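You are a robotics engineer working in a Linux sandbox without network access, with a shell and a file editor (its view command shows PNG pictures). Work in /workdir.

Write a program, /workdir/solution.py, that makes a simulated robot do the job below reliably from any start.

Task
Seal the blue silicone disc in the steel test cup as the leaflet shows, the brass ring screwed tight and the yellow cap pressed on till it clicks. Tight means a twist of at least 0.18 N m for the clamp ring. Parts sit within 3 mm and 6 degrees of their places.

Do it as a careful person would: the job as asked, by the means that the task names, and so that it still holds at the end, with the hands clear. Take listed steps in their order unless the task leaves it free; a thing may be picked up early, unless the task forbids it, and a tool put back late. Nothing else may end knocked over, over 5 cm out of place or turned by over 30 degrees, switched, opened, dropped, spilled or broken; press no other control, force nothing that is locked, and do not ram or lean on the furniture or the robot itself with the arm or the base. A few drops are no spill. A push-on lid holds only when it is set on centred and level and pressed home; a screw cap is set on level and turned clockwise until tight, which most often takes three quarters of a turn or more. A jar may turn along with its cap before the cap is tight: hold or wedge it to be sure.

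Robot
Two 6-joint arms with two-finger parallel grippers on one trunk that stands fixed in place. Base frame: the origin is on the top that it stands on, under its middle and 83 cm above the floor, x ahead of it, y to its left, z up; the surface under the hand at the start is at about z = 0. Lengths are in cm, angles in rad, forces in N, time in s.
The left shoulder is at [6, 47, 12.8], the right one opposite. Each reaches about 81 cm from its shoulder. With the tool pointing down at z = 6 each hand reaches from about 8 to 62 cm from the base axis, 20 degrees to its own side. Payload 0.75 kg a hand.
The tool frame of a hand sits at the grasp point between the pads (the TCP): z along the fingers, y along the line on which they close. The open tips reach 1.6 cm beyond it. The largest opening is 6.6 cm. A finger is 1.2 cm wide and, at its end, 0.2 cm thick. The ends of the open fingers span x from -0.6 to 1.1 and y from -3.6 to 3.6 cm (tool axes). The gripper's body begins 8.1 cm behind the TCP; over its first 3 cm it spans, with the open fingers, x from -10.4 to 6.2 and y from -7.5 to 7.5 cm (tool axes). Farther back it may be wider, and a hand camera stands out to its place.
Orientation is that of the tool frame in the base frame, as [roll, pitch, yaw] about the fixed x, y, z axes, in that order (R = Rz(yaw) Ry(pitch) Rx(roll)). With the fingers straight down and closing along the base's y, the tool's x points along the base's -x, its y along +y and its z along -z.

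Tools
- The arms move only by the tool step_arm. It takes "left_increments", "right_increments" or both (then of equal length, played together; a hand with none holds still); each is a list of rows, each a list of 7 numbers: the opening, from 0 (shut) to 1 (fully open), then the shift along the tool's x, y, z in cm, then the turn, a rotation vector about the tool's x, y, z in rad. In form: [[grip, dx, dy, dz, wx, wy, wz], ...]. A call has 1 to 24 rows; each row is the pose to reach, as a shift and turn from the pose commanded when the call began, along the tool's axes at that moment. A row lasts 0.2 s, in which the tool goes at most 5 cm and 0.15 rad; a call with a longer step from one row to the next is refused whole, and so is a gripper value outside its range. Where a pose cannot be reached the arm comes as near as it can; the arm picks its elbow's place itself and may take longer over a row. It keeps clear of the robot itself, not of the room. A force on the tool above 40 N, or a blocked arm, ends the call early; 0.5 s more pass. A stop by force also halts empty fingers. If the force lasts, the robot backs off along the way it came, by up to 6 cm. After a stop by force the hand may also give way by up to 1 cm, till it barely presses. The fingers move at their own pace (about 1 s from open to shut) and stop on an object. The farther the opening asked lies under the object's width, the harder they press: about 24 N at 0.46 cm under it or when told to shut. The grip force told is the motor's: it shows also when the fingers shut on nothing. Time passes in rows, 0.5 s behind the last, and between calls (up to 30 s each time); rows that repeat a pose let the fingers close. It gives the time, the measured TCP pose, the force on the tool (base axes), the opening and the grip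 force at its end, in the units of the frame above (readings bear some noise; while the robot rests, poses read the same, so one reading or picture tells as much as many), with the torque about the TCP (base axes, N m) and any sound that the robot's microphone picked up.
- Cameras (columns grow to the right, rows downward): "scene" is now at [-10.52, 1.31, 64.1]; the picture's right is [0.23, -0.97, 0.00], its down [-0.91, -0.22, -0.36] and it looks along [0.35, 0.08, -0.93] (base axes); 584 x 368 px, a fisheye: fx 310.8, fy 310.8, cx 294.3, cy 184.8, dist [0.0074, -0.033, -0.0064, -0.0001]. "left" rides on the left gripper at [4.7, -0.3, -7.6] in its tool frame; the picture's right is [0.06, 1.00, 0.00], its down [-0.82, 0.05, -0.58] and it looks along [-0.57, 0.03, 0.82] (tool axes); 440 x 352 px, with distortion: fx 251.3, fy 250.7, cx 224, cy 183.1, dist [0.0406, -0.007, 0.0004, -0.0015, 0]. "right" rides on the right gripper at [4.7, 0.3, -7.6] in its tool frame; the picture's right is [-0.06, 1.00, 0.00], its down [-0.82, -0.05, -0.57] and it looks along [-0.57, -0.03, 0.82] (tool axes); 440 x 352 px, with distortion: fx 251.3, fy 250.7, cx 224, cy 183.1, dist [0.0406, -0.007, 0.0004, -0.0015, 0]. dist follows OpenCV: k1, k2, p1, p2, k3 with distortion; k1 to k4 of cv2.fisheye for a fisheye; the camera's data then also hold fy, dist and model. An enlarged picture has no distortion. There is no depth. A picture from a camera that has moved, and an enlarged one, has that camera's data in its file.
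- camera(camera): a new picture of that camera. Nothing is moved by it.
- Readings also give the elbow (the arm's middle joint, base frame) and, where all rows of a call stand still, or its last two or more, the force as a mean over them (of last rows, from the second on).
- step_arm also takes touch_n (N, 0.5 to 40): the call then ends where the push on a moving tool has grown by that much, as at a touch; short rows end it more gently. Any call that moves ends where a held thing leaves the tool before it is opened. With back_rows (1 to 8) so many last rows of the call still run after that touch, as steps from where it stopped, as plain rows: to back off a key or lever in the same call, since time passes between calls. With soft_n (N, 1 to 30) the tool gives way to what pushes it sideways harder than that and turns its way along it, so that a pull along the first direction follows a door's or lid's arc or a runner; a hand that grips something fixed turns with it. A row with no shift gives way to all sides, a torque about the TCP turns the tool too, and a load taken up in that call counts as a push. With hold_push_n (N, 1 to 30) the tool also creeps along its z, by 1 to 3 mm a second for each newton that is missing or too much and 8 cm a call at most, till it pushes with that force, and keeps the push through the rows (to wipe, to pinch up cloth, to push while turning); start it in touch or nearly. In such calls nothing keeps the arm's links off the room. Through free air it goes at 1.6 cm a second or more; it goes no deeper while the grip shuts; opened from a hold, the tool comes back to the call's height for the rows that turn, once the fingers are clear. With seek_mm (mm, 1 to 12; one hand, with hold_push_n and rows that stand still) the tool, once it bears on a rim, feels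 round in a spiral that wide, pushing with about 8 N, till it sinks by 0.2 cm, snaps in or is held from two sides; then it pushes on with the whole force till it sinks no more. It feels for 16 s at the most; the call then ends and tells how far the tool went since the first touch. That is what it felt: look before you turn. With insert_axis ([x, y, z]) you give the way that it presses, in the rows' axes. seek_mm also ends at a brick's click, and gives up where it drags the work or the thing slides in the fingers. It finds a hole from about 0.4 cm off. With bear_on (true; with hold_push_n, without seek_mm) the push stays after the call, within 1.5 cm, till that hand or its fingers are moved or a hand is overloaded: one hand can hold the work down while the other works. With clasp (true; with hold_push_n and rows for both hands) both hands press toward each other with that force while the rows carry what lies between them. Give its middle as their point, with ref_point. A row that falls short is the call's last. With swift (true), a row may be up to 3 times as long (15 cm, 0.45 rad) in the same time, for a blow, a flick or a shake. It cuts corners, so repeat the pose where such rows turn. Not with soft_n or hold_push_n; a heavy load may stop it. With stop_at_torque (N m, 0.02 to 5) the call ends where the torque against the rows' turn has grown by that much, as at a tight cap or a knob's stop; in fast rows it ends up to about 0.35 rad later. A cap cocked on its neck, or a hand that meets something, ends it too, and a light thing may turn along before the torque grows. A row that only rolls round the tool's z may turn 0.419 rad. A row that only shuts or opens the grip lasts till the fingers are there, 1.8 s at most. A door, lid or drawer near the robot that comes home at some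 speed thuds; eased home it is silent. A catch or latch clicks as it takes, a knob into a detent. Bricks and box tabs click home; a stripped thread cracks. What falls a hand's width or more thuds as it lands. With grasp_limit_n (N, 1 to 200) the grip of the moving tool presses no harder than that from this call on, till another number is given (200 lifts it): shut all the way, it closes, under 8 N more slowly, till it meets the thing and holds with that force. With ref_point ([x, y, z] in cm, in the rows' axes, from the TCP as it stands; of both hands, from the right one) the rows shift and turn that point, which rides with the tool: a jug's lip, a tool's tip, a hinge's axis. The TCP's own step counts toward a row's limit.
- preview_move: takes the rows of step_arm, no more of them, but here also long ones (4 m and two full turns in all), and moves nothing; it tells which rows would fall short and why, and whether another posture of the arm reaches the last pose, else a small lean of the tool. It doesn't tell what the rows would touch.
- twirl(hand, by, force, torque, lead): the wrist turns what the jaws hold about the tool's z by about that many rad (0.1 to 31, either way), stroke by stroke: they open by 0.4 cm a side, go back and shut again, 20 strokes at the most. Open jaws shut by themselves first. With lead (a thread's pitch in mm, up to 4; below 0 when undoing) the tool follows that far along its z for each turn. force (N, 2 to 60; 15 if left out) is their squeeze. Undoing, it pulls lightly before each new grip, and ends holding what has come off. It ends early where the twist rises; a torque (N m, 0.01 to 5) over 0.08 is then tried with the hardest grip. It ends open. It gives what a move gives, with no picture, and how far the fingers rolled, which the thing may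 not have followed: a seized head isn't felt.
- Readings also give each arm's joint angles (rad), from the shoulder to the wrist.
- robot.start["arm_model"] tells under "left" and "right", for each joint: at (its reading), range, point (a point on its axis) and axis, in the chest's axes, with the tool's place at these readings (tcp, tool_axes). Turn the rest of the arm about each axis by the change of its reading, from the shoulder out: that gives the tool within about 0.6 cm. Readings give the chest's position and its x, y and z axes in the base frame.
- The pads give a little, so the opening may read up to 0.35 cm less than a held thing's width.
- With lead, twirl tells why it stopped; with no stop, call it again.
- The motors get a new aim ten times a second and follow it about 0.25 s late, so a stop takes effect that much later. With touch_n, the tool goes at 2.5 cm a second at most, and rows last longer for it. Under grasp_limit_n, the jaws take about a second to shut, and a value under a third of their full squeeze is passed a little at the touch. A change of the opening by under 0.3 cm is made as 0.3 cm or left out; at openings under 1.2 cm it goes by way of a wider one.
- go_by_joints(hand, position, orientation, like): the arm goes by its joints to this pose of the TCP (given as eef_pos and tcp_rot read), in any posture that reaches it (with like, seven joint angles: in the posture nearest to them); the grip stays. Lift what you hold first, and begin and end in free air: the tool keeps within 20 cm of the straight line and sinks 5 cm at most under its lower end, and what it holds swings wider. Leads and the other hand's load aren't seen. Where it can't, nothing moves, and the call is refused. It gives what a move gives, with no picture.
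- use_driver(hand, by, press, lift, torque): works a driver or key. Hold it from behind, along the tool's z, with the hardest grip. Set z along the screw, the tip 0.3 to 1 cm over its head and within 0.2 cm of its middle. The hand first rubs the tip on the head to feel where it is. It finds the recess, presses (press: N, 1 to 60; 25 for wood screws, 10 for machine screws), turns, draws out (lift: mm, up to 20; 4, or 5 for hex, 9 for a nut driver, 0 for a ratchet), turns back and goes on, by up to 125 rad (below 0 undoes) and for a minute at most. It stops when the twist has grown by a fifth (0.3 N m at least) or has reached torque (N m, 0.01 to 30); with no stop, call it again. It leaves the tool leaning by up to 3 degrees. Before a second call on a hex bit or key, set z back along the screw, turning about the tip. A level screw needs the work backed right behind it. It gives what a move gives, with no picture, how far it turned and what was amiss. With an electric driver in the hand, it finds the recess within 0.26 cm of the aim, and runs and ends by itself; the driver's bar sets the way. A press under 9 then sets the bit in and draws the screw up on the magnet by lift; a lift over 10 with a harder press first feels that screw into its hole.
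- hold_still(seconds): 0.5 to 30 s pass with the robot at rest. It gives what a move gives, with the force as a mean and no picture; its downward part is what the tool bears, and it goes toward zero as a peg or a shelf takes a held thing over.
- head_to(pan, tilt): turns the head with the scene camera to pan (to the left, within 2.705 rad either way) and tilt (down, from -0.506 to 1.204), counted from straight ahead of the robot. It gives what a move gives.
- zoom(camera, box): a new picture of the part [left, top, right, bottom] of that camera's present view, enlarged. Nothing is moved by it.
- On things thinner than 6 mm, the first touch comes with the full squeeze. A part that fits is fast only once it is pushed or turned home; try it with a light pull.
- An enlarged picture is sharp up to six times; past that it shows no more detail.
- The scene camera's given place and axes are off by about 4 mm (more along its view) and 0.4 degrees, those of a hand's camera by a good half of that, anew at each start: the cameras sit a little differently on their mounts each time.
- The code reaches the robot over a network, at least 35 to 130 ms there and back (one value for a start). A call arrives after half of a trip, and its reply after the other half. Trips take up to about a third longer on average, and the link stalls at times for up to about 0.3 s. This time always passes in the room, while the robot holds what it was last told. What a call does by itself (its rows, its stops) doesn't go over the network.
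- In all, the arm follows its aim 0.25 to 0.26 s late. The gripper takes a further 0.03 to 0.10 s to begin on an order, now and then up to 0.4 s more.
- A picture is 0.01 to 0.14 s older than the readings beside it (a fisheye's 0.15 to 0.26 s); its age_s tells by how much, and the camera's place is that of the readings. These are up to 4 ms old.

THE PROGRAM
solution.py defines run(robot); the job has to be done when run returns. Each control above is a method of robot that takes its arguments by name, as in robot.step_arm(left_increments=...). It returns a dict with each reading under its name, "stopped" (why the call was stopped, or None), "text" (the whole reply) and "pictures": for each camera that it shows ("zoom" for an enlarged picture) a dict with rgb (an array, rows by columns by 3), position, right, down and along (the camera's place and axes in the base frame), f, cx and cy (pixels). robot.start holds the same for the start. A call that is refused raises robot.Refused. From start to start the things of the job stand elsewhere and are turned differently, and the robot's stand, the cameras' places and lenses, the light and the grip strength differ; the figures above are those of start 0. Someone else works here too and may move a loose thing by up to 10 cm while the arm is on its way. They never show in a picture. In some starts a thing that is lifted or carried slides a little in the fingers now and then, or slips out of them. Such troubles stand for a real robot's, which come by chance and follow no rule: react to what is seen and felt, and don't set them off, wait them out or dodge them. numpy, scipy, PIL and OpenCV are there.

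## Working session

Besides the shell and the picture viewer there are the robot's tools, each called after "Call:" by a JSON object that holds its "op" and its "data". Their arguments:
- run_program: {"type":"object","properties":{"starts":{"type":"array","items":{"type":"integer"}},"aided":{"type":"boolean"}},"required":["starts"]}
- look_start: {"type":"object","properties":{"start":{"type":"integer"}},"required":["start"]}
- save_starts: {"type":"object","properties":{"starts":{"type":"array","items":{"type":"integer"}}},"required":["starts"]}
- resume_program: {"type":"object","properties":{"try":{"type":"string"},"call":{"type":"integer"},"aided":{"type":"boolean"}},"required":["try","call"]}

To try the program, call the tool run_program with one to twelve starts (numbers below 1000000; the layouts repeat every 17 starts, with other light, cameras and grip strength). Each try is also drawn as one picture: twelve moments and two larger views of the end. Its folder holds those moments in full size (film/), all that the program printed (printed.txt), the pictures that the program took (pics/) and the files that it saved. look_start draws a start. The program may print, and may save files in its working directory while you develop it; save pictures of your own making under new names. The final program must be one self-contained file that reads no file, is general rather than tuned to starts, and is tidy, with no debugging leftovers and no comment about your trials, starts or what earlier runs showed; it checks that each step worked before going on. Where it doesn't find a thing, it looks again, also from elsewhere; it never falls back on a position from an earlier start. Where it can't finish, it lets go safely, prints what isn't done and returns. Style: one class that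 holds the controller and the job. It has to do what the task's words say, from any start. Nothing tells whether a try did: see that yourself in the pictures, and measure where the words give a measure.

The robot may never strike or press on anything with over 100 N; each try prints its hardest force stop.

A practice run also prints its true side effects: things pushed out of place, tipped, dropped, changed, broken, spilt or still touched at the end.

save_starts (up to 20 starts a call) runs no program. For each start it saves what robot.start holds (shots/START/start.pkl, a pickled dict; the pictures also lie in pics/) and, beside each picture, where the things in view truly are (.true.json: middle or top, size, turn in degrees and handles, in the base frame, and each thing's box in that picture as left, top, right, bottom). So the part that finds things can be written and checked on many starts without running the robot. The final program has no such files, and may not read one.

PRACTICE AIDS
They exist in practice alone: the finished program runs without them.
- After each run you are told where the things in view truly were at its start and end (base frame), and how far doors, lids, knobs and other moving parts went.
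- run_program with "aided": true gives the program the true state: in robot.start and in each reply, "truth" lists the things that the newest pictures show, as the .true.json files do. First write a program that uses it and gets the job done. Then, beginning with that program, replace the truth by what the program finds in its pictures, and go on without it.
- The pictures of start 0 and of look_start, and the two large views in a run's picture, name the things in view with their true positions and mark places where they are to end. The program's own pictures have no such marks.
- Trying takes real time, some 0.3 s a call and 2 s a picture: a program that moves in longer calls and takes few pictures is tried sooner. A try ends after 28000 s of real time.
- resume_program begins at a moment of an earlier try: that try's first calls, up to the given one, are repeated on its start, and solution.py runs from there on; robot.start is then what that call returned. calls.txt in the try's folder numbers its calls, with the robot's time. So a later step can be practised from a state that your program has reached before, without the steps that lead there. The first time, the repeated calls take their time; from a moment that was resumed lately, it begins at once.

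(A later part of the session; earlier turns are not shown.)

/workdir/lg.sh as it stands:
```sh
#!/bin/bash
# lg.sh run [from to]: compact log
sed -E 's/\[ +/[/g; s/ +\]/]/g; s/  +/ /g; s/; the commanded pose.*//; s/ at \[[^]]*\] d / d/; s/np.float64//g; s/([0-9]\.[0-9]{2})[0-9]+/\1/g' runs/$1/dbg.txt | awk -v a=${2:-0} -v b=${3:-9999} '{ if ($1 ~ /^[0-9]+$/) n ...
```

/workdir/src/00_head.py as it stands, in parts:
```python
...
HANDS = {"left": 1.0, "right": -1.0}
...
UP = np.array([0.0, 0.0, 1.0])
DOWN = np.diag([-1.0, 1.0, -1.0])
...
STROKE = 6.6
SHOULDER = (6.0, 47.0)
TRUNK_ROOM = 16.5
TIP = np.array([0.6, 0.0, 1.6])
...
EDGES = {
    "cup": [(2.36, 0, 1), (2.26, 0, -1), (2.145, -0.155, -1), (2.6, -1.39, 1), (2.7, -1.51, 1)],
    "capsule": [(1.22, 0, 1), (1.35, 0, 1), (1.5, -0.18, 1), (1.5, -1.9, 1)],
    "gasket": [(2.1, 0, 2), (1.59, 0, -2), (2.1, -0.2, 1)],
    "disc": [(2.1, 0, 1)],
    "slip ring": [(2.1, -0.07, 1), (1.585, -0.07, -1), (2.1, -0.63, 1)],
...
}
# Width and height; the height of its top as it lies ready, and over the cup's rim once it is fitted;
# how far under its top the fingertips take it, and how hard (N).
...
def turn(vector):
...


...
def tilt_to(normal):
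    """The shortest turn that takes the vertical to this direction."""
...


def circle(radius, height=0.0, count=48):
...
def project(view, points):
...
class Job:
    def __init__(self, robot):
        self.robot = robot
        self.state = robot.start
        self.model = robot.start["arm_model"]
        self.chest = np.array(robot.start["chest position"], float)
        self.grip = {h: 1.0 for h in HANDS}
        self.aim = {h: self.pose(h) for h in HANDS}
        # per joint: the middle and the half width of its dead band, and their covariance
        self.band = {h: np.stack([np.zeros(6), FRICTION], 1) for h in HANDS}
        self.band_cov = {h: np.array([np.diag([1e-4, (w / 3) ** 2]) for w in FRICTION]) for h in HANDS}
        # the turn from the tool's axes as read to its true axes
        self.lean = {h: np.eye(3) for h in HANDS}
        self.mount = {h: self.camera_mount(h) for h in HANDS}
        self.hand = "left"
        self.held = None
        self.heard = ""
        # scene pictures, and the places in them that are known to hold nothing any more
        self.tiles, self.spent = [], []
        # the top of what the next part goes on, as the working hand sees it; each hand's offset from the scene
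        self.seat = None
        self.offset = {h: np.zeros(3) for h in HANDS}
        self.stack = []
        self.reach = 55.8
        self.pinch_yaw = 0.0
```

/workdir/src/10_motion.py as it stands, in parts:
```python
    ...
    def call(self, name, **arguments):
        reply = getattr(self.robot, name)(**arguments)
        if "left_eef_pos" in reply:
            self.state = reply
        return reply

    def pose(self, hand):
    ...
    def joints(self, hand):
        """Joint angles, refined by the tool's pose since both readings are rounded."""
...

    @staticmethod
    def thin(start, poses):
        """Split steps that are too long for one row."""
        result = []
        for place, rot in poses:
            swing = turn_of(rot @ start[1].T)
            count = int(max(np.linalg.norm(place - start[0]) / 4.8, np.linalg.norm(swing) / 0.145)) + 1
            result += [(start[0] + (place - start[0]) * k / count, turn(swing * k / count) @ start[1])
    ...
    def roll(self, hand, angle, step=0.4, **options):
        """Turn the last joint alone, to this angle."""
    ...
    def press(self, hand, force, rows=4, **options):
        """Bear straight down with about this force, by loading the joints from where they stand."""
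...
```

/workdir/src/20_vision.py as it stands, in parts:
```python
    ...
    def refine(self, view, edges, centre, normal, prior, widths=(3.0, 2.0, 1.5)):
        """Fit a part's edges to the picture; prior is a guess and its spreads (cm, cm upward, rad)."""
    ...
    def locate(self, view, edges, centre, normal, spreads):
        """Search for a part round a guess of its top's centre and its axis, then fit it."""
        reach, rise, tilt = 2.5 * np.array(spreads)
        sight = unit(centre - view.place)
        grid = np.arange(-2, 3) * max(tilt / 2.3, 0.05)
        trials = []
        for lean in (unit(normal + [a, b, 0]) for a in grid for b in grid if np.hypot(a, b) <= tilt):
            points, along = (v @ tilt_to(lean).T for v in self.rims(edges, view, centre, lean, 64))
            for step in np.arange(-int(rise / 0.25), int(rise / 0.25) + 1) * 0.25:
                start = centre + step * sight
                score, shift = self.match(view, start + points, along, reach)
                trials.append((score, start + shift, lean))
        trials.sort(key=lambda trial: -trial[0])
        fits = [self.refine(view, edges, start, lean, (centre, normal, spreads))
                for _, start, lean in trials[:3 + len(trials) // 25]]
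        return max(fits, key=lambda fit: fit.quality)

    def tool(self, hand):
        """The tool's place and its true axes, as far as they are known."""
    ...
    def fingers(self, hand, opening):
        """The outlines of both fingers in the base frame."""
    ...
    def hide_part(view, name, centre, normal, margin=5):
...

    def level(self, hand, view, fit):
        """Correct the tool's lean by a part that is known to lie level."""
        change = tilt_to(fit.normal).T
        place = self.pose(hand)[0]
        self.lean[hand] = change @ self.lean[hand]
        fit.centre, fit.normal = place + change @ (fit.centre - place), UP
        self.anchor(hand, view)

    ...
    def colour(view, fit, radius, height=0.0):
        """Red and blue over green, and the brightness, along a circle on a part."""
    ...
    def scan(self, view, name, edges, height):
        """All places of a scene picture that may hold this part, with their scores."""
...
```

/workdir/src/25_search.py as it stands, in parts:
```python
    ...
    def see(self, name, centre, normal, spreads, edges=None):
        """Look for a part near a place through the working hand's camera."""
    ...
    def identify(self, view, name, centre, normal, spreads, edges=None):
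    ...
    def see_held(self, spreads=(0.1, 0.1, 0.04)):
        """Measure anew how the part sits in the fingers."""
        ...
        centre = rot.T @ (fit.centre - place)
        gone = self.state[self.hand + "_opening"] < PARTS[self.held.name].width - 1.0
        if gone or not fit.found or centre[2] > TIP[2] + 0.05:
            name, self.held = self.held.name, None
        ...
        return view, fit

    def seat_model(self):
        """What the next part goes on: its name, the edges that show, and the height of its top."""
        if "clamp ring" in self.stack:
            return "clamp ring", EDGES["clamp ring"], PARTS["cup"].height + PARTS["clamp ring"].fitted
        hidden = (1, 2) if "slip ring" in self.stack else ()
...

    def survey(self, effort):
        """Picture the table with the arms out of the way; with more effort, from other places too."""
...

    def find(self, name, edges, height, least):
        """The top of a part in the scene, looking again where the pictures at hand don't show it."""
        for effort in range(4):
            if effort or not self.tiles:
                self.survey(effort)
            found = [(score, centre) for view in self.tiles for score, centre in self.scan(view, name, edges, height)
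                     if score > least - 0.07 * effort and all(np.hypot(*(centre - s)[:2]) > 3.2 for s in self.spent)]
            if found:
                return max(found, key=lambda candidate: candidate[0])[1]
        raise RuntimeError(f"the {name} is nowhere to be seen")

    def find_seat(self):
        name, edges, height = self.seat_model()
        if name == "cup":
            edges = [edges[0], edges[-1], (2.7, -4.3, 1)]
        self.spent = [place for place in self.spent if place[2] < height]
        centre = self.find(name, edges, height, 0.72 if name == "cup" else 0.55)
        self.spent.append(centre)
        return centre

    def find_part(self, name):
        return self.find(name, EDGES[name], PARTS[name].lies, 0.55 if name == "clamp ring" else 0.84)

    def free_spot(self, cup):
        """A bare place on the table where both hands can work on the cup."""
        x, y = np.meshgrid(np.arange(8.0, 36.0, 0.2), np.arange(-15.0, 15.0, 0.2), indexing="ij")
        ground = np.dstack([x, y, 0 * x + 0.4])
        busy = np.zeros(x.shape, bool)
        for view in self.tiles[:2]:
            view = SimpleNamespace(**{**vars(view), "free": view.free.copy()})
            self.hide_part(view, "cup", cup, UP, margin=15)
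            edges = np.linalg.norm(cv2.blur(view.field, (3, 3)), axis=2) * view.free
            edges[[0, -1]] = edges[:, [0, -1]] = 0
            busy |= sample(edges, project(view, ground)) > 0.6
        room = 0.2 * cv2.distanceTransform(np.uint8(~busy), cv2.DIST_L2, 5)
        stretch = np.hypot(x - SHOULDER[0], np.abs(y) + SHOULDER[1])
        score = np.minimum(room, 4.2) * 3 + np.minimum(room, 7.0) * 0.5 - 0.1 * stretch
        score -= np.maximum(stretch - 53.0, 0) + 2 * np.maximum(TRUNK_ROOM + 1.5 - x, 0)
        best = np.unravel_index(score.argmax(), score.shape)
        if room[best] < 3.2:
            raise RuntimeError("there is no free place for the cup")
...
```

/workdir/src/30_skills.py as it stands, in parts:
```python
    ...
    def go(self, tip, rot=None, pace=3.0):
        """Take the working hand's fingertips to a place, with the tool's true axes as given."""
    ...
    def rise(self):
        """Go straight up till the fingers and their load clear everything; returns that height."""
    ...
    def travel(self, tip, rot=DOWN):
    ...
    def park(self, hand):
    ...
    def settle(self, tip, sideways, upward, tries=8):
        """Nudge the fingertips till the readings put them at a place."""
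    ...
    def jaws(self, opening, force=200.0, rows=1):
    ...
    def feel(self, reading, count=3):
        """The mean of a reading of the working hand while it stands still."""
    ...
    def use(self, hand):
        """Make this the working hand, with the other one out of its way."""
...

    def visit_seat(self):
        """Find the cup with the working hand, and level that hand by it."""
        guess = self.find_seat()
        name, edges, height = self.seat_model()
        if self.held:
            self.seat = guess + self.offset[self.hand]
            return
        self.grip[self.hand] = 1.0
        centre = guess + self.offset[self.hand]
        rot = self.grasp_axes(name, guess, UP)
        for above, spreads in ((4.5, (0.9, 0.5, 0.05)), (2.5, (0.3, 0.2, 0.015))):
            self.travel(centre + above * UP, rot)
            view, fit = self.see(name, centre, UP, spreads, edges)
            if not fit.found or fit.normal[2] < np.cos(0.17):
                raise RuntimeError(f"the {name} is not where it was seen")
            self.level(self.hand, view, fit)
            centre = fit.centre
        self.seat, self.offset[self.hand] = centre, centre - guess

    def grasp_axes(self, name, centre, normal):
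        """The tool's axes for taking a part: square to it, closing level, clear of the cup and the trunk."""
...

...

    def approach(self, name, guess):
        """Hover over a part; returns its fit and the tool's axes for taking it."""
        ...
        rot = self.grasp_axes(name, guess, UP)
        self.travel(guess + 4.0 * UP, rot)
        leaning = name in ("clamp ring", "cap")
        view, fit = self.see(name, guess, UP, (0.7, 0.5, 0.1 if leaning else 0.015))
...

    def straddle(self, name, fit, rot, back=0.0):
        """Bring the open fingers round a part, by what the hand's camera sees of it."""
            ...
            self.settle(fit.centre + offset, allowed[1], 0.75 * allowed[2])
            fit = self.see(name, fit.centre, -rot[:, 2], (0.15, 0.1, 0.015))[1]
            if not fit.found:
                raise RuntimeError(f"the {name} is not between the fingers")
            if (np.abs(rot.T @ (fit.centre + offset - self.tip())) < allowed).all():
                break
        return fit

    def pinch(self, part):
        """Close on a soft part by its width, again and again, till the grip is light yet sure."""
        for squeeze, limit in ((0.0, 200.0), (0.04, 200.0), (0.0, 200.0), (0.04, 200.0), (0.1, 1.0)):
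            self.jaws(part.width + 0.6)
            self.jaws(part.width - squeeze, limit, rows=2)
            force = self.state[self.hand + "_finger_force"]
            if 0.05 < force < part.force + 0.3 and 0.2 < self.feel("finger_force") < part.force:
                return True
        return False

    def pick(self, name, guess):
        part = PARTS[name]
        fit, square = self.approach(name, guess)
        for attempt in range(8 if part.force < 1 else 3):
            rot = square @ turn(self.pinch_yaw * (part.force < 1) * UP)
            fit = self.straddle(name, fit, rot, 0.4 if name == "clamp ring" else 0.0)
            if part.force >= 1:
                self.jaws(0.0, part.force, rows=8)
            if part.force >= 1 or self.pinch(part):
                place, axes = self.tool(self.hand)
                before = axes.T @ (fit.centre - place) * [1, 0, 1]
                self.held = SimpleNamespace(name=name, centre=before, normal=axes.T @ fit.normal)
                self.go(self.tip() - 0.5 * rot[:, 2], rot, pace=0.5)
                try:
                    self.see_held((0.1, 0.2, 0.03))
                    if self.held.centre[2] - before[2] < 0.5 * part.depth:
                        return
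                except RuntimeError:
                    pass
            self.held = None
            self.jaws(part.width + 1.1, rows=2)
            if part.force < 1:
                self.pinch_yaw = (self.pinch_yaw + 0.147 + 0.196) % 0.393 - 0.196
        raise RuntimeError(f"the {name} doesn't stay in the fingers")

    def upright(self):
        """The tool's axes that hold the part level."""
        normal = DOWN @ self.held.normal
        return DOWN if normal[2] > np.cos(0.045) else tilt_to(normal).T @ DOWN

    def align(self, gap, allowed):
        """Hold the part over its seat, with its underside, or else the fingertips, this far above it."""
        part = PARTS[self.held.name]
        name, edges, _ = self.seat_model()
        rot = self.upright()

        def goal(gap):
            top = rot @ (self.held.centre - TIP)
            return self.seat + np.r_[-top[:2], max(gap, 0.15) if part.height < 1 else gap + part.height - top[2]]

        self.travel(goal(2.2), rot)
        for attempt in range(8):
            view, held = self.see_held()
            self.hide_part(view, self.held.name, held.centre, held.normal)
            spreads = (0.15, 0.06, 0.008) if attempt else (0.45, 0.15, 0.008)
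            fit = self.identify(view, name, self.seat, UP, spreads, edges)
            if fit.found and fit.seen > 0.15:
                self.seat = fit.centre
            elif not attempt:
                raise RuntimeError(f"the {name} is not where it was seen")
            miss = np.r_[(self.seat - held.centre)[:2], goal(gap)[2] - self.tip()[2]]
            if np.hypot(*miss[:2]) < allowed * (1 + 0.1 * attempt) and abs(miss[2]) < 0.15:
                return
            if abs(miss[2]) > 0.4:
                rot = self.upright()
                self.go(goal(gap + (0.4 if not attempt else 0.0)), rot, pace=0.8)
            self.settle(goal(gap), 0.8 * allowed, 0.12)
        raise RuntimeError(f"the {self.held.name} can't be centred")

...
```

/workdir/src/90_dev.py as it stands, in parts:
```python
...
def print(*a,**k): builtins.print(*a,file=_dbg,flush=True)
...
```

```bash
cd /workdir; cp -r src src_v1; python3 - <<'P'
import re
def sub(f,a,b,n=1):
    s=open(f).read(); assert s.count(a)>=1,(f,a); open(f,'w').write(s.replace(a,b,n))
H='src/00_head.py'
s=open(H).read()
a=s.index('# Width and height; the height'); b=s.index('CELLS =')
s=s[:a]+'''# A gasket that lies in the cup shows only its hole.
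HOLE = [(1.59, 0, -2), (1.59, -0.2, -1)]
# Width and height, the height of its top as it lies ready, how far under its top it is taken and how hard (N).
PARTS = {name: SimpleNamespace(width=w, height=h, lies=z, depth=d, force=f) for name, (w, h, z, d, f) in {
    "cup": (5.4, 4.4, 4.4, 2.4, 20.0),
    "capsule": (3.0, 2.0, 2.8, 0.75, 6.0),
    "gasket": (4.2, 0.2, 1.8, 0.42, 0.95),
    "disc": (4.2, 0.2, 1.8, 0.36, 3.0),
    "slip ring": (4.2, 0.7, 2.3, 0.6, 3.0),
    "clamp ring": (3.9, 2.3, 2.7, 0.68, 200.0),
    "cap": (4.6, 1.2, 1.6, 0.7, 8.0),
}.items()}
# The leaflet's steps, and the height of each part's top over the cup's rim once it is fitted.
ORDER = ("capsule", "gasket", "disc", "gasket", "slip ring", "clamp ring", "cap")
FITTED = (-1.55, -0.9, -0.7, -0.5, 0.15, 1.4, 1.8)
'''+s[b:]
s=s.replace('''        # the top of what the next part goes on, as the working hand sees it; each hand's offset from the scene
        self.seat = None
''','''        # the cup's place in the scene; the top of what the next part goes on, as the working hand sees it
        self.cup = self.seat = None
''').replace('''        self.offset = {h''','''        # how far each hand's readings lie from the scene's
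        self.offset = {h''').replace("        self.stack = []\n","        self.stack = []\n        self.lifted = False\n")
open(H,'w').write(s)
sub('src/10_motion.py','''            self.state = reply
''','''            self.state = reply
        self.heard += str(reply.get("heard") or "")
''')
V='src/20_vision.py'
sub(V,'''        fits = [self.refine(view, edges, start, lean, (centre, normal, spreads))
                for _, start, lean in trials[:3 + len(trials) // 25]]
        return max(fits, key=lambda fit: fit.quality)
''','''        starts = [(centre, normal)] + [trial[1:] for trial in trials[:3 + len(trials) // 25]]
        fits = [self.refine(view, edges, *start, (centre, normal, spreads)) for start in starts]
        return max(fits, key=lambda fit: fit.quality)
''')
sub(V,'''    def level(self''','''    @staticmethod
    def hide_all_but_mouth(view, rim):
        mouth = np.zeros_like(view.free)
        cv2.fillPoly(mouth, [np.rint(project(view, rim + circle(2.07, -0.155))).astype(np.int32)], 1)
        view.free = view.free * mouth

    def level(self''')
S='src/25_search.py'
s=open(S).read()
s=s.replace('''        gone = self.state[self.hand + "_opening"] < PARTS[self.held.name].width - 1.0
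''','''        gone = self.state[self.hand + "_opening"] < 0.5 * self.held.width
''').replace('PARTS["cup"].height + PARTS["clamp ring"].fitted','PARTS["cup"].height + FITTED[len(self.stack) - 1]')
a=s.index('    def find(self'); b=s.index('    def free_spot')
s=s[:a]+'''    def find(self, name, edges, height, least):
        """The top of a part in the scene, looking again where the pictures at hand don't show it."""
        for effort in range(4):
            if effort or not self.tiles:
                self.survey(effort)
            taken = self.spent + ([] if self.cup is None else [self.cup])
            found = [(score, centre) for view in self.tiles for score, centre in self.scan(view, name, edges, height)
                     if score > least - 0.07 * effort and all(np.hypot(*(centre - t)[:2]) > 3.2 for t in taken)]
            if found:
                return max(found, key=lambda candidate: candidate[0])[1]
        raise RuntimeError(f"the {name} is nowhere to be seen")

    def find_seat(self):
        name, edges, height = self.seat_model()
        if self.cup is None:
            if name == "cup":
                edges = [edges[0], edges[-1], (2.7, -4.3, 1)]
            self.cup = self.find(name, edges, height, 0.72 if name == "cup" else 0.55)
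        return np.r_[self.cup[:2], height]

    def find_part(self, name):
        return self.find(name, EDGES[name], PARTS[name].lies, 0.55 if name == "clamp ring" else 0.84)

    def see_seat(self, guess, spreads, edges=None):
        """Find what the next part goes on, past what the fingers hold."""
        name, shown, _ = self.seat_model()
        if self.held:
            view, held = self.see_held()
            self.hide_part(view, self.held.name, held.centre, held.normal)
            fit = self.identify(view, name, guess, UP, spreads, shown)
            fit.found = fit.seen > 0.12 and (fit.found or fit.quality > 0.65)
        else:
            view, fit = self.see(name, guess, UP, spreads, edges or shown)
        if not fit.found or fit.normal[2] < np.cos(0.17):
            self.cup = None
            raise RuntimeError(f"the {name} is not where it was seen")
        self.seat = fit.centre
        return view, fit

'''+s[b:]
open(S,'w').write(s)

K='src/30_skills.py'
s=open(K).read()
a=s.index('    def visit_seat'); b=s.index('    def grasp_axes')
s=s[:a]+'''    def visit_seat(self):
        """Find the cup with the working hand, and level that hand by it if it is empty."""
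        guess = self.find_seat()
        centre = guess + self.offset[self.hand]
        if self.held:
            self.travel(centre + [2.0, 0.0, 5.0], self.upright())
            self.see_seat(centre, (0.7, 0.3, 0.008))
            return
        self.grip[self.hand] = 1.0
        rot = self.grasp_axes(guess, UP)
        for above, spreads in ((4.5, (0.9, 0.5, 0.05)), (2.5, (0.3, 0.2, 0.015))):
            self.travel(centre + above * UP, rot)
            view, fit = self.see_seat(centre, spreads)
            self.level(self.hand, view, fit)
            centre = fit.centre
        self.seat, self.offset[self.hand] = centre, centre - guess

'''+s[b:]
s=s.replace('def grasp_axes(self, name, centre, normal)','def grasp_axes(self, centre, normal)').replace('self.grasp_axes(name, ','self.grasp_axes(')
a=s.index('    def pinch'); b=s.index('    def upright')
s=s[:a]+'''    def pinch(self, part):
        """Close on a soft part by its width, again and again, till the grip is light yet sure."""
        for squeeze, limit in ((0.0, 200.0), (0.04, 200.0), (0.0, 200.0), (0.04, 200.0), (0.1, 1.0)):
            self.jaws(part.width + 0.6)
            self.jaws(part.width - squeeze, limit, rows=2)
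            force = self.state[self.hand + "_finger_force"]
            if 0.1 < force < part.force + 0.3 and 0.33 < self.feel("finger_force") < part.force:
                return True
        return False

    def take_raised(self, name, fit, rot):
        """Close on a part that the fingertips can reach down beside; returns the width that is held."""
        part = PARTS[name]
        if name != "gasket":
            self.straddle(name, fit, rot, 0.4 if name == "clamp ring" else 0.0)
            self.jaws(0.0, part.force, rows=8)
            return part.width
        for _ in range(6):
            self.straddle(name, fit, rot @ turn(self.pinch_yaw * UP))
            if self.pinch(part):
                return part.width
            self.jaws(part.width + 1.1, rows=2)
            self.pinch_yaw = (self.pinch_yaw + 0.147 + 0.196) % 0.393 - 0.196
        raise RuntimeError("the gasket can't be held lightly enough")

    def take_flat(self, name, fit, rot, side):
        """Close on a thin part that lies on a bare top, a gasket by its wall; returns the width that is held."""
        width, aside = (0.5, 1.85 * side) if name == "gasket" else (PARTS[name].width, 0.0)
        self.jaws(width + 1.1)
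        self.go(fit.centre + rot @ [0.0, aside, -0.3], rot, pace=0.7)
        self.settle(fit.centre + rot @ [0.0, aside, -0.3], 0.1, 0.1)
        self.go(fit.centre + rot @ [0.0, aside, PARTS[name].height + 0.1], rot, pace=0.3)
        self.jaws(0.0, 8.0, rows=8)
        return width

    def pick(self, name, guess):
        """Take a part and lift it a little, to see whether it stays in the fingers."""
        part = PARTS[name]
        for attempt in range(4):
            fit, rot = self.approach(name, guess, 4.0 if attempt == 0 else 1.5)
            flat = part.height < 0.5 and fit.centre[2] - self.offset[self.hand][2] < part.lies - 0.7
            width = self.take_flat(name, fit, rot, (-1) ** attempt) if flat else self.take_raised(name, fit, rot)
            place, rot = self.tool(self.hand)
            before = rot.T @ (fit.centre - place) * [1, width < part.width, 1]
            self.held = SimpleNamespace(name=name, centre=before, normal=rot.T @ fit.normal, width=width,
                                        home=(self.tip(), rot))
            self.go(self.tip() - 0.5 * rot[:, 2], rot, pace=0.5)
            try:
                self.see_held((0.1, 0.2, 0.03))
                if self.held.centre[2] - before[2] < 0.5 * part.depth and self.feel("finger_force") > 0.25:
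                    self.lifted |= name != "cup"
                    return
                self.go(*self.held.home, pace=0.5)
            except RuntimeError:
                pass
            self.held, guess = None, fit.centre
            self.jaws(width + 1.1, rows=2)
            self.go(self.tip() - 1.5 * rot[:, 2], rot, pace=1.0)
        raise RuntimeError(f"the {name} doesn't stay in the fingers")

'''+s[b:]
s=s.replace('''    def approach(self, name, guess):''','''    def approach(self, name, guess, hover):''').replace('''        self.travel(guess + 4.0 * UP, rot)
''','''        (self.travel if hover > 2.0 else self.go)(guess + hover * UP, rot)
''')
s=s.replace('''            fit = self.see(name, fit.centre, -rot[:, 2], (0.15, 0.1, 0.015))[1]
            if not fit.found:
                raise RuntimeError(f"the {name} is not between the fingers")
            if (np.abs(rot.T @ (fit.centre + offset - self.tip())) < allowed).all():
                break
        return fit
''','''            seen = self.see(name, fit.centre, -rot[:, 2], (0.15, 0.1, 0.015))[1]
            if not seen.found:
                raise RuntimeError(f"the {name} is not between the fingers")
            fit.centre, fit.normal = seen.centre, seen.normal
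            if (np.abs(rot.T @ (fit.centre + offset - self.tip())) < allowed).all():
                break
''')
a=s.index('    def align')
s=s[:a]+'''    def align(self, gap, allowed):
        """Hold the part over its seat, with its underside, or else the fingertips, this far above it."""
        part = PARTS[self.held.name]
        rot = self.upright()

        def goal(gap):
            top = rot @ (self.held.centre - TIP)
            return self.seat + np.r_[-top[:2], max(gap, 0.15) if part.height < 1 else gap + part.height - top[2]]

        self.travel(goal(2.2), rot)
        for attempt in range(8):
            self.see_seat(self.seat, (0.15, 0.06, 0.008) if attempt else (0.45, 0.15, 0.008))
            place, axes = self.tool(self.hand)
            miss = np.r_[(self.seat - place - axes @ self.held.centre)[:2], goal(gap)[2] - self.tip()[2]]
            if np.hypot(*miss[:2]) < allowed * (1 + 0.1 * attempt) and abs(miss[2]) < 0.15:
                return
            if abs(miss[2]) > 0.4:
                rot = self.upright()
                self.go(goal(gap + (0.4 if not attempt else 0.0)), rot, pace=0.8)
            self.settle(goal(gap), 0.8 * allowed, 0.12)
        raise RuntimeError(f"the {self.held.name} can't be centred")

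    def let_go(self, margin=0.7):
        self.jaws(self.held.width + margin, rows=3)
        self.held = None

'''
open(K,'w').write(s)
P
cat > src/40_job.py <<'E'
    # --------------------------------------------------------------- the job

    def set_cup(self):
        """Move the cup if it stands where the hands can't both work on it."""
        cup = self.find_seat()
        handy = cup[0] > TRUNK_ROOM and np.hypot(cup[0] - SHOULDER[0], abs(cup[1]) + SHOULDER[1]) < self.reach
        if handy or "clamp ring" in self.stack:
            return
        if not self.tiles:
            self.survey(0)
        spot = self.free_spot(cup)
        self.use("left" if cup[1] > 0 else "right")
        self.visit_seat()
        self.pick("cup", self.seat)
        self.cup, self.tiles, self.seat = None, [], None
        self.travel(spot + self.offset[self.hand] + (3.0 - PARTS["cup"].depth) * UP)
        self.see_held()
        rot = self.upright()
        self.go(spot + self.offset[self.hand] - rot @ (self.held.centre - TIP) - 0.3 * UP, rot, pace=0.6)
        self.let_go(1.2)
        self.rise()
        self.find_seat()

    def fetch(self, name):
        if self.seat is None:
            self.set_cup()
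        place = self.find_part(name)
        self.use("left" if place[1] > 0 else "right")
        if self.seat is None:
            self.visit_seat()
        self.spent.append(place)
        self.pick(name, place + self.offset[self.hand])

    def put_back(self):
        """Set what the fingers hold down where it was taken from."""
        tip, rot = self.held.home
        self.travel(tip + 1.5 * UP, rot)
        self.go(tip, rot, pace=0.5)
        self.let_go(1.1)

    def inspect(self, name):
        """Look at the cup: the fit of this part in or on it, and whether it lies square in its place."""
        height = FITTED[len(self.stack)] + PARTS["cup"].height - self.seat_model()[2]
        self.grip[self.hand] = 1.0
        self.travel(self.seat + (2.2 + max(height, 0.0)) * UP)
        if name in ("clamp ring", "cap"):
            part = self.see(name, self.seat + (height + 0.3) * UP, UP, (0.5, 0.3, 0.08))[1]
            part.seated = part.found and part.normal[2] > np.cos(0.06) and part.centre[2] < self.seat[2] + height + 0.9
            return part
        view, _ = self.see_seat(self.seat, (0.3, 0.1, 0.01), EDGES["cup"][:1] + EDGES["cup"][3:])
        place, whole = self.seat + height * UP, view.free
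        rim = self.colour(view, SimpleNamespace(centre=self.seat, normal=UP), 2.31)
        if height < 0:
            self.hide_all_but_mouth(view, self.seat)
        part = self.identify(view, name, place, UP, (0.05, 0.08, 0.03), HOLE if name == "gasket" else None)
        miss = part.centre - place
        part.seated = part.found and np.hypot(*miss[:2]) < 0.15 and abs(miss[2]) < 0.25 and part.normal[2] > np.cos(0.09)
        print("INSPECT", part.seated, "%.2f" % (self.colour(view, part, 1.85).value / rim.value))
        if name == "gasket":
            part.seated &= self.colour(view, part, 1.85).value < 0.55 * rim.value
        if part.seated:
            return part
        view.free = whole
        part = self.identify(view, name, self.seat + 0.2 * UP, UP, (0.6, 0.4, 0.15))
        part.seated = False
        return part

    def coax(self, name, fit):
        """Push a part that has lodged on the cup's rim to the middle, by closing the fingers round it."""
        way = (fit.centre - self.seat)[:2] * 1.0 - fit.normal[:2]
        rot = turn(-np.arctan(way[0] / way[1]) * UP) @ DOWN
        self.go(self.seat + 1.5 * UP, rot)
        self.go(self.seat + 0.15 * UP, rot, pace=0.5)
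        self.settle(self.seat + 0.15 * UP, 0.06, 0.08)
        self.jaws(PARTS[name].width, 3.0, rows=6)
        self.jaws(STROKE, rows=2)

    def drop_in(self, name):
        if self.held:
            self.align(0.15 if PARTS[name].height < 1 else -1.0, 0.07)
            self.let_go()
        for _ in range(3):
            fit = self.inspect(name)
            if fit.seated:
                return
            if not fit.found:
                break
            self.coax(name, fit)
        raise RuntimeError(f"the {name} doesn't lie in its place")

    def take_ring(self, centre):
        """Wind the wrist back over the clamp ring and take it by its collar; returns its fit."""
        self.go(centre + 0.2 * UP, pace=0.6)
        self.roll(self.hand, -2.9)
        fit = self.see("clamp ring", centre, UP, (0.3, 0.15, 0.02))[1]
        if not fit.found:
            raise RuntimeError("the clamp ring is not on the cup")
        rot = self.tool(self.hand)[1]
        rot = tilt_to(-rot[:, 2]).T @ rot
        goal = fit.centre + rot @ [0.45, 0.0, 0.6]
        self.go(goal, rot, pace=0.5)
        self.settle(goal, 0.1, 0.15)
        self.jaws(0.0)
        return fit

    def leave_ring(self):
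        """Let go of the clamp ring; returns where its top is."""
        self.press(self.hand, 0.0, rows=2)
        self.jaws(5.8)
        self.held = None
        place, rot = self.tool(self.hand)
        self.go(self.tip() + 1.0 * UP, pace=0.6)
        return place + rot[:, 2] * (TIP[2] - 0.8)

    def is_tight(self, running):
        """Bear down so that the table holds the cup, turn on a little and read the twist beyond the running one."""
        for force in (17.0, 22.0):
            self.press(self.hand, force)
            self.roll(self.hand, min(self.joints(self.hand)[5] + 0.17, 3.04), 0.04)
            twist = self.feel("wrist_torque")[2] - running
            print("CONFIRM", twist, running, self.state[self.hand + "_force"])
            if twist > 0.26:
                break
        return twist > 0.2

    def screw_on(self, name):
        if self.held:
            self.align(0.4, 0.07)
            self.go(self.tip() - 0.85 * UP, pace=0.4)
            self.press(self.hand, 5.0)
        else:
            self.grip[self.hand] = 5.8 / STROKE
            self.take_ring(self.inspect(name).centre)
        running = []
        for _ in range(12):
            self.press(self.hand, 12.0)
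            start = self.joints(self.hand)[5]
            reply = self.roll(self.hand, 2.65, 0.25, stop_at_torque=0.12)
            twist = self.feel("wrist_torque")[2]
            print("STROKE", self.joints(self.hand)[5] - start, twist, self.state[self.hand + "_force"])
            if not reply["stopped"] and twist < min(running, default=0.15) + 0.1:
                running.append(twist)
            elif self.is_tight(min(running, default=0.15)):
                break
            print("RING over rim", self.take_ring(self.leave_ring()).centre - self.seat)
        else:
            self.leave_ring()
            raise RuntimeError("the clamp ring doesn't come tight")
        top = self.leave_ring()
        self.go(top + 2.2 * UP, pace=1.0)
        self.go(top + 2.2 * UP, DOWN)
        fit = self.see(name, top, UP, (0.3, 0.15, 0.015))[1]
        print("RING over rim", fit.centre - self.seat)
        if not fit.found or fit.normal[2] < np.cos(0.06):
            raise RuntimeError("the clamp ring doesn't sit level")
        self.seat, self.cup = fit.centre, fit.centre - self.offset[self.hand]

    def press_on(self, name):
        if self.held:
            self.align(0.3, 0.08)
            self.go(self.tip() - 0.7 * UP, pace=0.4)
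            self.press(self.hand, 3.0)
            self.press(self.hand, 0.0, rows=2)
            self.let_go(1.2)
        self.heard = ""
        fit = self.inspect(name)
        print("CAP", fit.centre - self.seat)
        if not fit.seated:
            raise RuntimeError("the cap doesn't sit level on the ring")
        self.jaws(1.5)
        self.go(fit.centre + 0.4 * UP, DOWN, pace=0.8)
        self.settle(fit.centre + 0.4 * UP, 0.1, 0.15)
        self.go(fit.centre - 0.1 * UP, DOWN, pace=0.3)
        for force in (8.0, 13.0, 18.0, 22.0, 25.0):
            self.press(self.hand, force)
            print("PRESS", self.state[self.hand + "_force"], self.heard)
            if self.heard:
                break
        self.press(self.hand, 0.0, rows=2)
        self.go(fit.centre + 1.0 * UP, pace=0.8)
        print("CAP", self.inspect(name).centre - self.seat)
        if not self.heard:
            raise RuntimeError("the cap doesn't click")

    def has_landed(self, name):
        """Whether a part that left the fingers lies in or on the cup."""
        if self.seat is None:
            self.visit_seat()
        return self.inspect(name).found

    def fit_part(self, name):
        """Fetch a part and fit it, starting over from a new look at the table after each setback."""
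        self.lifted = False
        for _ in range(8):
            try:
                if self.held and self.held.name == "cup":
                    self.put_back()
                if self.held is None and not (self.lifted and self.has_landed(name)):
                    self.fetch(name)
                elif self.seat is None:
                    self.visit_seat()
                {"clamp ring": self.screw_on, "cap": self.press_on}.get(name, self.drop_in)(name)
                self.stack.append(name)
                return
            except RuntimeError as setback:
                print("SETBACK", setback)
                reason, self.tiles = setback, []
                if self.cup is None:
                    self.seat = None
                if self.held is None:
                    self.rise()
                    self.jaws(STROKE)
        raise reason

    def run(self):
        try:
            for name in ORDER:
                self.fit_part(name)
        except (RuntimeError, self.robot.Refused) as reason:
            print(f"Not fitted: {', '.join(ORDER[len(self.stack):])} ({reason}).")
            if self.held:
                self.put_back()
        for hand in HANDS:
            self.park(hand)
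E
./mk.sh none.py; cat none.py
```

```text
(no output)
```

Call:
{"op": "run_program", "data": {"starts": [22,28,17,19], "aided": true}}

```text
start 22: the program ran to its end; ended at 541 s after 387 calls; force stops 0; side effects: none; picture: runs/045_start22/film.png
truly, at the start (base frame, cm): test cup middle [17.4, 2.8, 2.2], turned -23.0 degrees; desiccant capsule middle [28.4, 25.8, 1.8], turned -78.0 degrees; flat gasket middle [21.1, 24.3, 1.7], turned -78.0 degrees; silicone disc middle [22.8, 16.4, 1.7], turned -78.0 degrees; flat gasket middle [30.1, 18.0, 1.7], turned -78.0 degrees; slip ring middle [22.8, -13.9, 2.0], turned -123.0 degrees; clamp ring middle [29.5, -29.3, 1.6], turned 22.0 degrees; dust cap middle [13.7, -24.9, 1.1], turned 28.0 degrees; parts board middle [24.9, 21.0, 0.9], turned -78.0 degrees; parts board middle [23.1, -18.9, 0.9], turned -123.0 degrees; table sign middle [54.0, 28.0, 5.5], turned -174.0 degrees; wiring chart middle [65.0, 42.7, 17.6], turned 180.0 degrees; sealed pad case middle [32.2, -42.5, 1.6], turned -86.0 degrees; parts board middle [27.0, -42.5, 0.4], turned -90.0 degrees; sealed button tin middle [23.5, -42.5, 1.7], turned -97.0 degrees; rubber strip middle [35.0, 60.0, 1.9], turned 180.0 degrees
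truly, at the end (base frame, cm): test cup middle [17.4, 2.9, 2.2], turned -23.0 degrees; silicone disc middle [17.5, 2.9, 3.6], turned -79.0 degrees; flat gasket middle [17.4, 2.9, 3.4], turned -70.0 degrees; slip ring middle [17.5, 2.9, 4.2], turned -58.0 degrees; clamp ring middle [26.8, -1.7, 1.2], turned 131.0 degrees; dust cap middle [13.7, -25.0, 1.1], turned 26.0 degrees; sealed button tin middle [23.5, -42.5, 1.7], turned -97.0 degrees; parts board middle [27.0, -42.5, 0.4], turned -90.0 degrees; sealed pad case middle [32.2, -42.5, 1.6], turned -86.0 degrees; parts board middle [24.9, 20.9, 0.9], turned -78.0 degrees; parts board middle [23.2, -19.2, 0.9], turned -122.0 degrees; rubber strip middle [35.0, 60.0, 1.9], turned 180.0 degrees; parts board middle [35.0, 60.5, 0.8], turned 180.0 degrees; table sign middle [54.0, 28.0, 5.5], turned -174.0 degrees
truly, parts that move: sixth island drawer slides from 0 (shut) to 360 (open) mm: 0 at the start, 0 to 0 on the way, 0 at the end

start 28: the program ran to its end; ended at 454 s after 317 calls; force stops 0; side effects: none; picture: runs/045_start28/film.png
truly, at the start (base frame, cm): test cup middle [9.7, 1.7, 2.2], turned 92.0 degrees; desiccant capsule middle [30.8, 11.6, 1.8], turned -109.0 degrees; flat gasket middle [23.7, 14.0, 1.7], turned -109.0 degrees; silicone disc middle [21.1, 6.5, 1.7], turned -109.0 degrees; flat gasket middle [28.2, 4.0, 1.7], turned -109.0 degrees; slip ring middle [21.9, -15.9, 2.0], turned -81.0 degrees; clamp ring middle [36.4, -24.4, 1.6], turned -46.0 degrees; dust cap middle [24.8, -27.2, 1.4], turned -176.0 degrees; parts board middle [25.4, -19.4, 0.9], turned -81.0 degrees; parts board middle [25.2, 9.3, 0.9], turned -109.0 degrees; sealed pad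 case middle [32.2, -42.5, 1.6], turned -86.0 degrees; parts board middle [27.0, -42.5, 0.4], turned -90.0 degrees; sealed button tin middle [23.5, -42.5, 1.7], turned -97.0 degrees; table sign middle [54.0, 28.0, 5.5], turned -174.0 degrees; leaflet middle [69.3, -10.8, 13.3], turned -107.0 degrees
truly, at the end (base frame, cm): test cup middle [18.1, -4.7, 2.2], turned 122.0 degrees; desiccant capsule middle [18.0, -4.7, 2.0], turned -108.0 degrees; flat gasket middle [18.1, -4.7, 3.8], turned -109.0 degrees; silicone disc middle [18.1, -4.8, 3.6], turned -109.0 degrees; flat gasket middle [18.1, -4.7, 3.4], turned -109.0 degrees; slip ring middle [18.1, -4.7, 4.2], turned -82.0 degrees; clamp ring middle [34.6, -16.9, 1.8], turned -39.0 degrees; dust cap middle [24.8, -27.2, 1.4], turned -176.0 degrees; sealed button tin middle [23.5, -42.5, 1.7], turned -97.0 degrees; parts board middle [27.0, -42.5, 0.4], turned -90.0 degrees; sealed pad case middle [32.2, -42.5, 1.6], turned -86.0 degrees; parts board middle [25.4, -19.4, 0.9], turned -81.0 degrees; parts board middle [25.2, 9.3, 0.9], turned -109.0 degrees; rubber strip middle [35.0, 60.0, 1.9], turned 180.0 degrees; parts board middle [35.0, 60.5, 0.8], turned 180.0 degrees; table sign middle [54.0, 28.0, 5.5], turned -174.0 degrees
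truly, parts that move: sixth island drawer slides from 0 (shut) to 360 (open) mm: 0 at the start, 0 to 0 on the way, 0 at the end

start 17: the program ran to its end; ended at 979 s after 694 calls; force stops 0; side effects: none; picture: runs/045_start17/film.png
truly, at the start (base frame, cm): test cup middle [2.5, -23.5, 2.2], turned -140.0 degrees; desiccant capsule middle [29.5, 14.4, 1.8], turned -78.0 degrees; flat gasket middle [22.2, 12.9, 1.7], turned -78.0 degrees; silicone disc middle [23.8, 5.1, 1.7], turned -78.0 degrees; flat gasket middle [31.1, 6.6, 1.7], turned -78.0 degrees; slip ring middle [21.6, -14.4, 2.0], turned -89.0 degrees; clamp ring middle [38.6, -27.2, 1.2], turned -127.0 degrees; dust cap middle [11.1, 6.5, 0.6], turned -108.0 degrees; sealed pad case middle [32.2, -42.5, 1.6], turned -86.0 degrees; rubber strip middle [35.0, 60.0, 1.9], turned 180.0 degrees; wiring chart middle [65.0, 42.7, 17.6], turned 180.0 degrees; parts board middle [35.0, 60.5, 0.8], turned 180.0 degrees; parts board middle [27.0, -42.5, 0.4], turned -90.0 degrees; strip fixture middle [54.0, 58.8, 3.7], turned 180.0 degrees; sealed button tin middle [23.5, -42.5, 1.7], turned -97.0 degrees; table sign middle [54.0, 28.0, 5.5], turned -174.0 degrees
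truly, at the end (base frame, cm): test cup middle [18.2, -5.7, 2.2], turned 167.0 degrees; clamp ring middle [18.2, -5.7, 4.6], turned 174.0 degrees; dust cap middle [18.2, -5.7, 5.6], turned -110.0 degrees; sealed button tin middle [23.5, -42.5, 1.7], turned -97.0 degrees; parts board middle [27.0, -42.5, 0.4], turned -90.0 degrees; sealed pad case middle [32.2, -42.5, 1.6], turned -86.0 degrees; parts board middle [24.6, -18.3, 0.9], turned -89.0 degrees; parts board middle [25.9, 9.3, 0.9], turned -79.0 degrees; rubber strip middle [35.0, 60.0, 1.9], turned 180.0 degrees; parts board middle [35.0, 60.5, 0.8], turned 180.0 degrees; table sign middle [54.0, 28.0, 5.5], turned -174.0 degrees
truly, parts that move: sixth island drawer slides from 0 (shut) to 360 (open) mm: 0 at the start, 0 to 0 on the way, 0 at the end

start 19: the program ran to its end; ended at 653 s after 492 calls; force stops 0; side effects: none; picture: runs/045_start19/film.png
truly, at the start (base frame, cm): test cup middle [22.3, -0.8, 2.2], turned -104.0 degrees; desiccant capsule middle [31.2, 24.9, 1.8], turned -103.0 degrees; flat gasket middle [23.9, 26.6, 1.7], turned -103.0 degrees; silicone disc middle [22.1, 18.8, 1.7], turned -103.0 degrees; flat gasket middle [29.4, 17.1, 1.7], turned -103.0 degrees; slip ring middle [20.5, -16.6, 2.0], turned -98.0 degrees; clamp ring middle [27.7, -30.7, 1.8], turned 91.0 degrees; dust cap middle [8.0, -9.7, 0.6], turned -115.0 degrees; parts board middle [25.9, 22.0, 0.9], turned -103.0 degrees; table sign middle [54.0, 28.0, 5.5], turned -174.0 degrees; parts board middle [22.9, -21.0, 0.9], turned -98.0 degrees; wiring chart middle [65.0, 42.8, 17.6], turned -180.0 degrees; sealed pad case middle [32.2, -42.5, 1.6], turned -86.0 degrees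; sealed button tin middle [23.5, -42.5, 1.7], turned -97.0 degrees; parts board middle [27.0, -42.5, 0.4], turned -90.0 degrees
truly, at the end (base frame, cm): test cup middle [22.3, -0.7, 2.2], turned -137.0 degrees; desiccant capsule middle [22.4, -0.6, 2.0], turned -137.0 degrees; clamp ring middle [22.3, -0.7, 4.6], turned 145.0 degrees; dust cap middle [22.3, -0.7, 5.6], turned -114.0 degrees; sealed button tin middle [23.5, -42.5, 1.7], turned -97.0 degrees; parts board middle [27.0, -42.5, 0.4], turned -90.0 degrees; sealed pad case middle [32.2, -42.5, 1.6], turned -86.0 degrees; parts board middle [25.9, 21.9, 0.9], turned -104.0 degrees; parts board middle [22.9, -21.0, 0.9], turned -98.0 degrees; rubber strip middle [35.0, 60.0, 1.9], turned -180.0 degrees; parts board middle [35.0, 60.5, 0.8], turned -180.0 degrees; table sign middle [54.0, 28.0, 5.5], turned -174.0 degrees
truly, parts that move: sixth island drawer slides from 0 (shut) to 360 (open) mm: 0 at the start, 0 to 0 on the way, 0 at the end
```

```bash
cd /workdir; cat > ev.sh <<'E'
#!/bin/bash
# ev.sh RUN : key events of all starts of a run
for d in runs/$1_start*; do echo "## $d"; ./lg.sh ${d#runs/} | grep -E "${P:-SETBACK|Not fitted|INSPECT False|CONFIRM|PRESS|CAP|STOPPED|=====|RING|STROKE}" | sed -E 's/^([0-9]+) ===== /@\1 /' | tr '\n' ';' | fold -w 3000; echo; done
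E
chmod +x ev.sh; ./ev.sh 045
```

```text
## runs/045_start17
@0 capsule;@63 gasket;SETBACK the gasket is not where it was seen;248 STOPPED stopped in row 4 (left hand): the held thing left the tool;SETBACK stopped in row 4 (left hand): the held thing left the tool;253 STOPPED stopped in row 4 (left hand): the held thing left the tool;@261 disc;@292 gasket;@340 slip ring;@372 clamp ring;SETBACK the cup is not where it was seen;SETBACK the cup is not where it was seen;SETBACK the cup is not where it was seen;SETBACK the cup is not where it was seen;SETBACK the cup is not where it was seen;SETBACK the cup is not where it was seen;SETBACK the cup is not where it was seen;STROKE 1.37 0.09 [-0.9, -0.5, 16.9];RING over rim [0.4 0.29 2.2];STROKE 5.53 0.12 [-0.4, 4.4, 10.8];RING over rim [0.44 0.32 2.04];STROKE 5.52 0.10 [1.3, 3.0, 13.0];RING over rim [0.4 0.3 1.88];STROKE 5.52 0.12 [0.0, 2.2, 12.8];RING over rim [0.41 0.13 1.71];568 STOPPED stopped in row 9 (right hand): the torque grew by the amount asked;STROKE 1.80 -0.14 [0.7, 2.0, 0.4];CONFIRM 0.25 0.09 [0.0, -2.7, 23.3];CONFIRM 0.21 0.09 [1.6, 0.6, 31.6];RING over rim [0.09 -0.36 1.67];@588 cap;SETBACK the clamp ring is not where it was seen;SETBACK the clamp ring is not where it was seen;SETBACK the clamp ring is not where it was seen;SETBACK the clamp ring is not where it was seen;SETBACK the clamp ring is not where it was seen;CAP [-0.02 -0.05 0.54];PRESS [2.6, -9.0, 12.1] ;PRESS [-0.7, 6.1, 16.3] snap;CAP [-0.02 -0.03 0.4];
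## runs/045_start19
@0 capsule;@33 gasket;@196 disc;@227 gasket;@301 slip ring;@333 clamp ring;STROKE 1.41 0.11 [1.7, 2.7, 17.6];RING over rim [0.42 0.26 1.91];STROKE 5.53 0.13 [0.3, 2.4, 12.8];RING over rim [0.41 0.24 1.74];STROKE 5.52 0.10 [-1.7, -2.2, 10.5];RING over rim [0.4 0.23 1.56];STROKE 5.51 0.13 [2.0, 4.3, 14.1];RING over rim [0.39 0.25 1.38];422 STOPPED stopped in row 8 (right hand): the torque grew by the amount asked;STROKE 1.47 -0.14 [0.3, 1.1, 0.3];CONFIRM 0.21 0.10 [1.1, 4.4, 23.7];CONFIRM 0.28 0.10 [-1.6, -5.4, 28.4];RING over rim [0.01 0.03 1.36];@442 cap;SETBACK the clamp ring is not where it was seen;CAP [0.03 0. 0.56];PRESS [-0.1, 1.1, 10.9] ;PRESS [0.6, 3.0, 16.7] ;PRESS [-1.6, -5.4, 22.2] snap;CAP [0.02 0.02 0.45];
## runs/045_start22
@0 capsule;@33 gasket;@77 disc;@104 gasket;@229 slip ring;247 STOPPED stopped in row 8 (right hand): the held thing left the tool;SETBACK stopped in row 8 (right hand): the held thing left the tool;SETBACK the slip ring is not in the fingers;INSPECT False 0.30;SETBACK the slip ring is not where it was seen;INSPECT False 0.31;@295 clamp ring;SETBACK the cup is not where it was seen;329 STOPPED stopped in row 22 (right hand): the held thing left the tool;SETBACK stopped in row 22 (right hand): the held thing left the tool;SETBACK the clamp ring is not in the fingers;SETBACK the clamp ring is not where it was seen;SETBACK the clamp ring is not where it was seen;SETBACK the clamp ring is not where it was seen;SETBACK the clamp ring is not where it was seen;SETBACK the clamp ring is not where it was seen;Not fitted: clamp ring, cap (the clamp ring is not where it was seen).;
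## runs/045_start28
@0 capsule;@63 gasket;@96 disc;@121 gasket;@155 slip ring;@185 clamp ring;SETBACK the clamp ring is not where it was seen;209 STOPPED stopped in row 14 (right hand): the held thing left the tool;SETBACK stopped in row 14 (right hand): the held thing left the tool;SETBACK the clamp ring is not in the fingers;SETBACK the cup is not where it was seen;SETBACK the cup is not where it was seen;SETBACK the cup is not where it was seen;SETBACK the cup is not where it was seen;SETBACK the cup is not where it was seen;Not fitted: clamp ring, cap (the cup is not where it was seen).;
```

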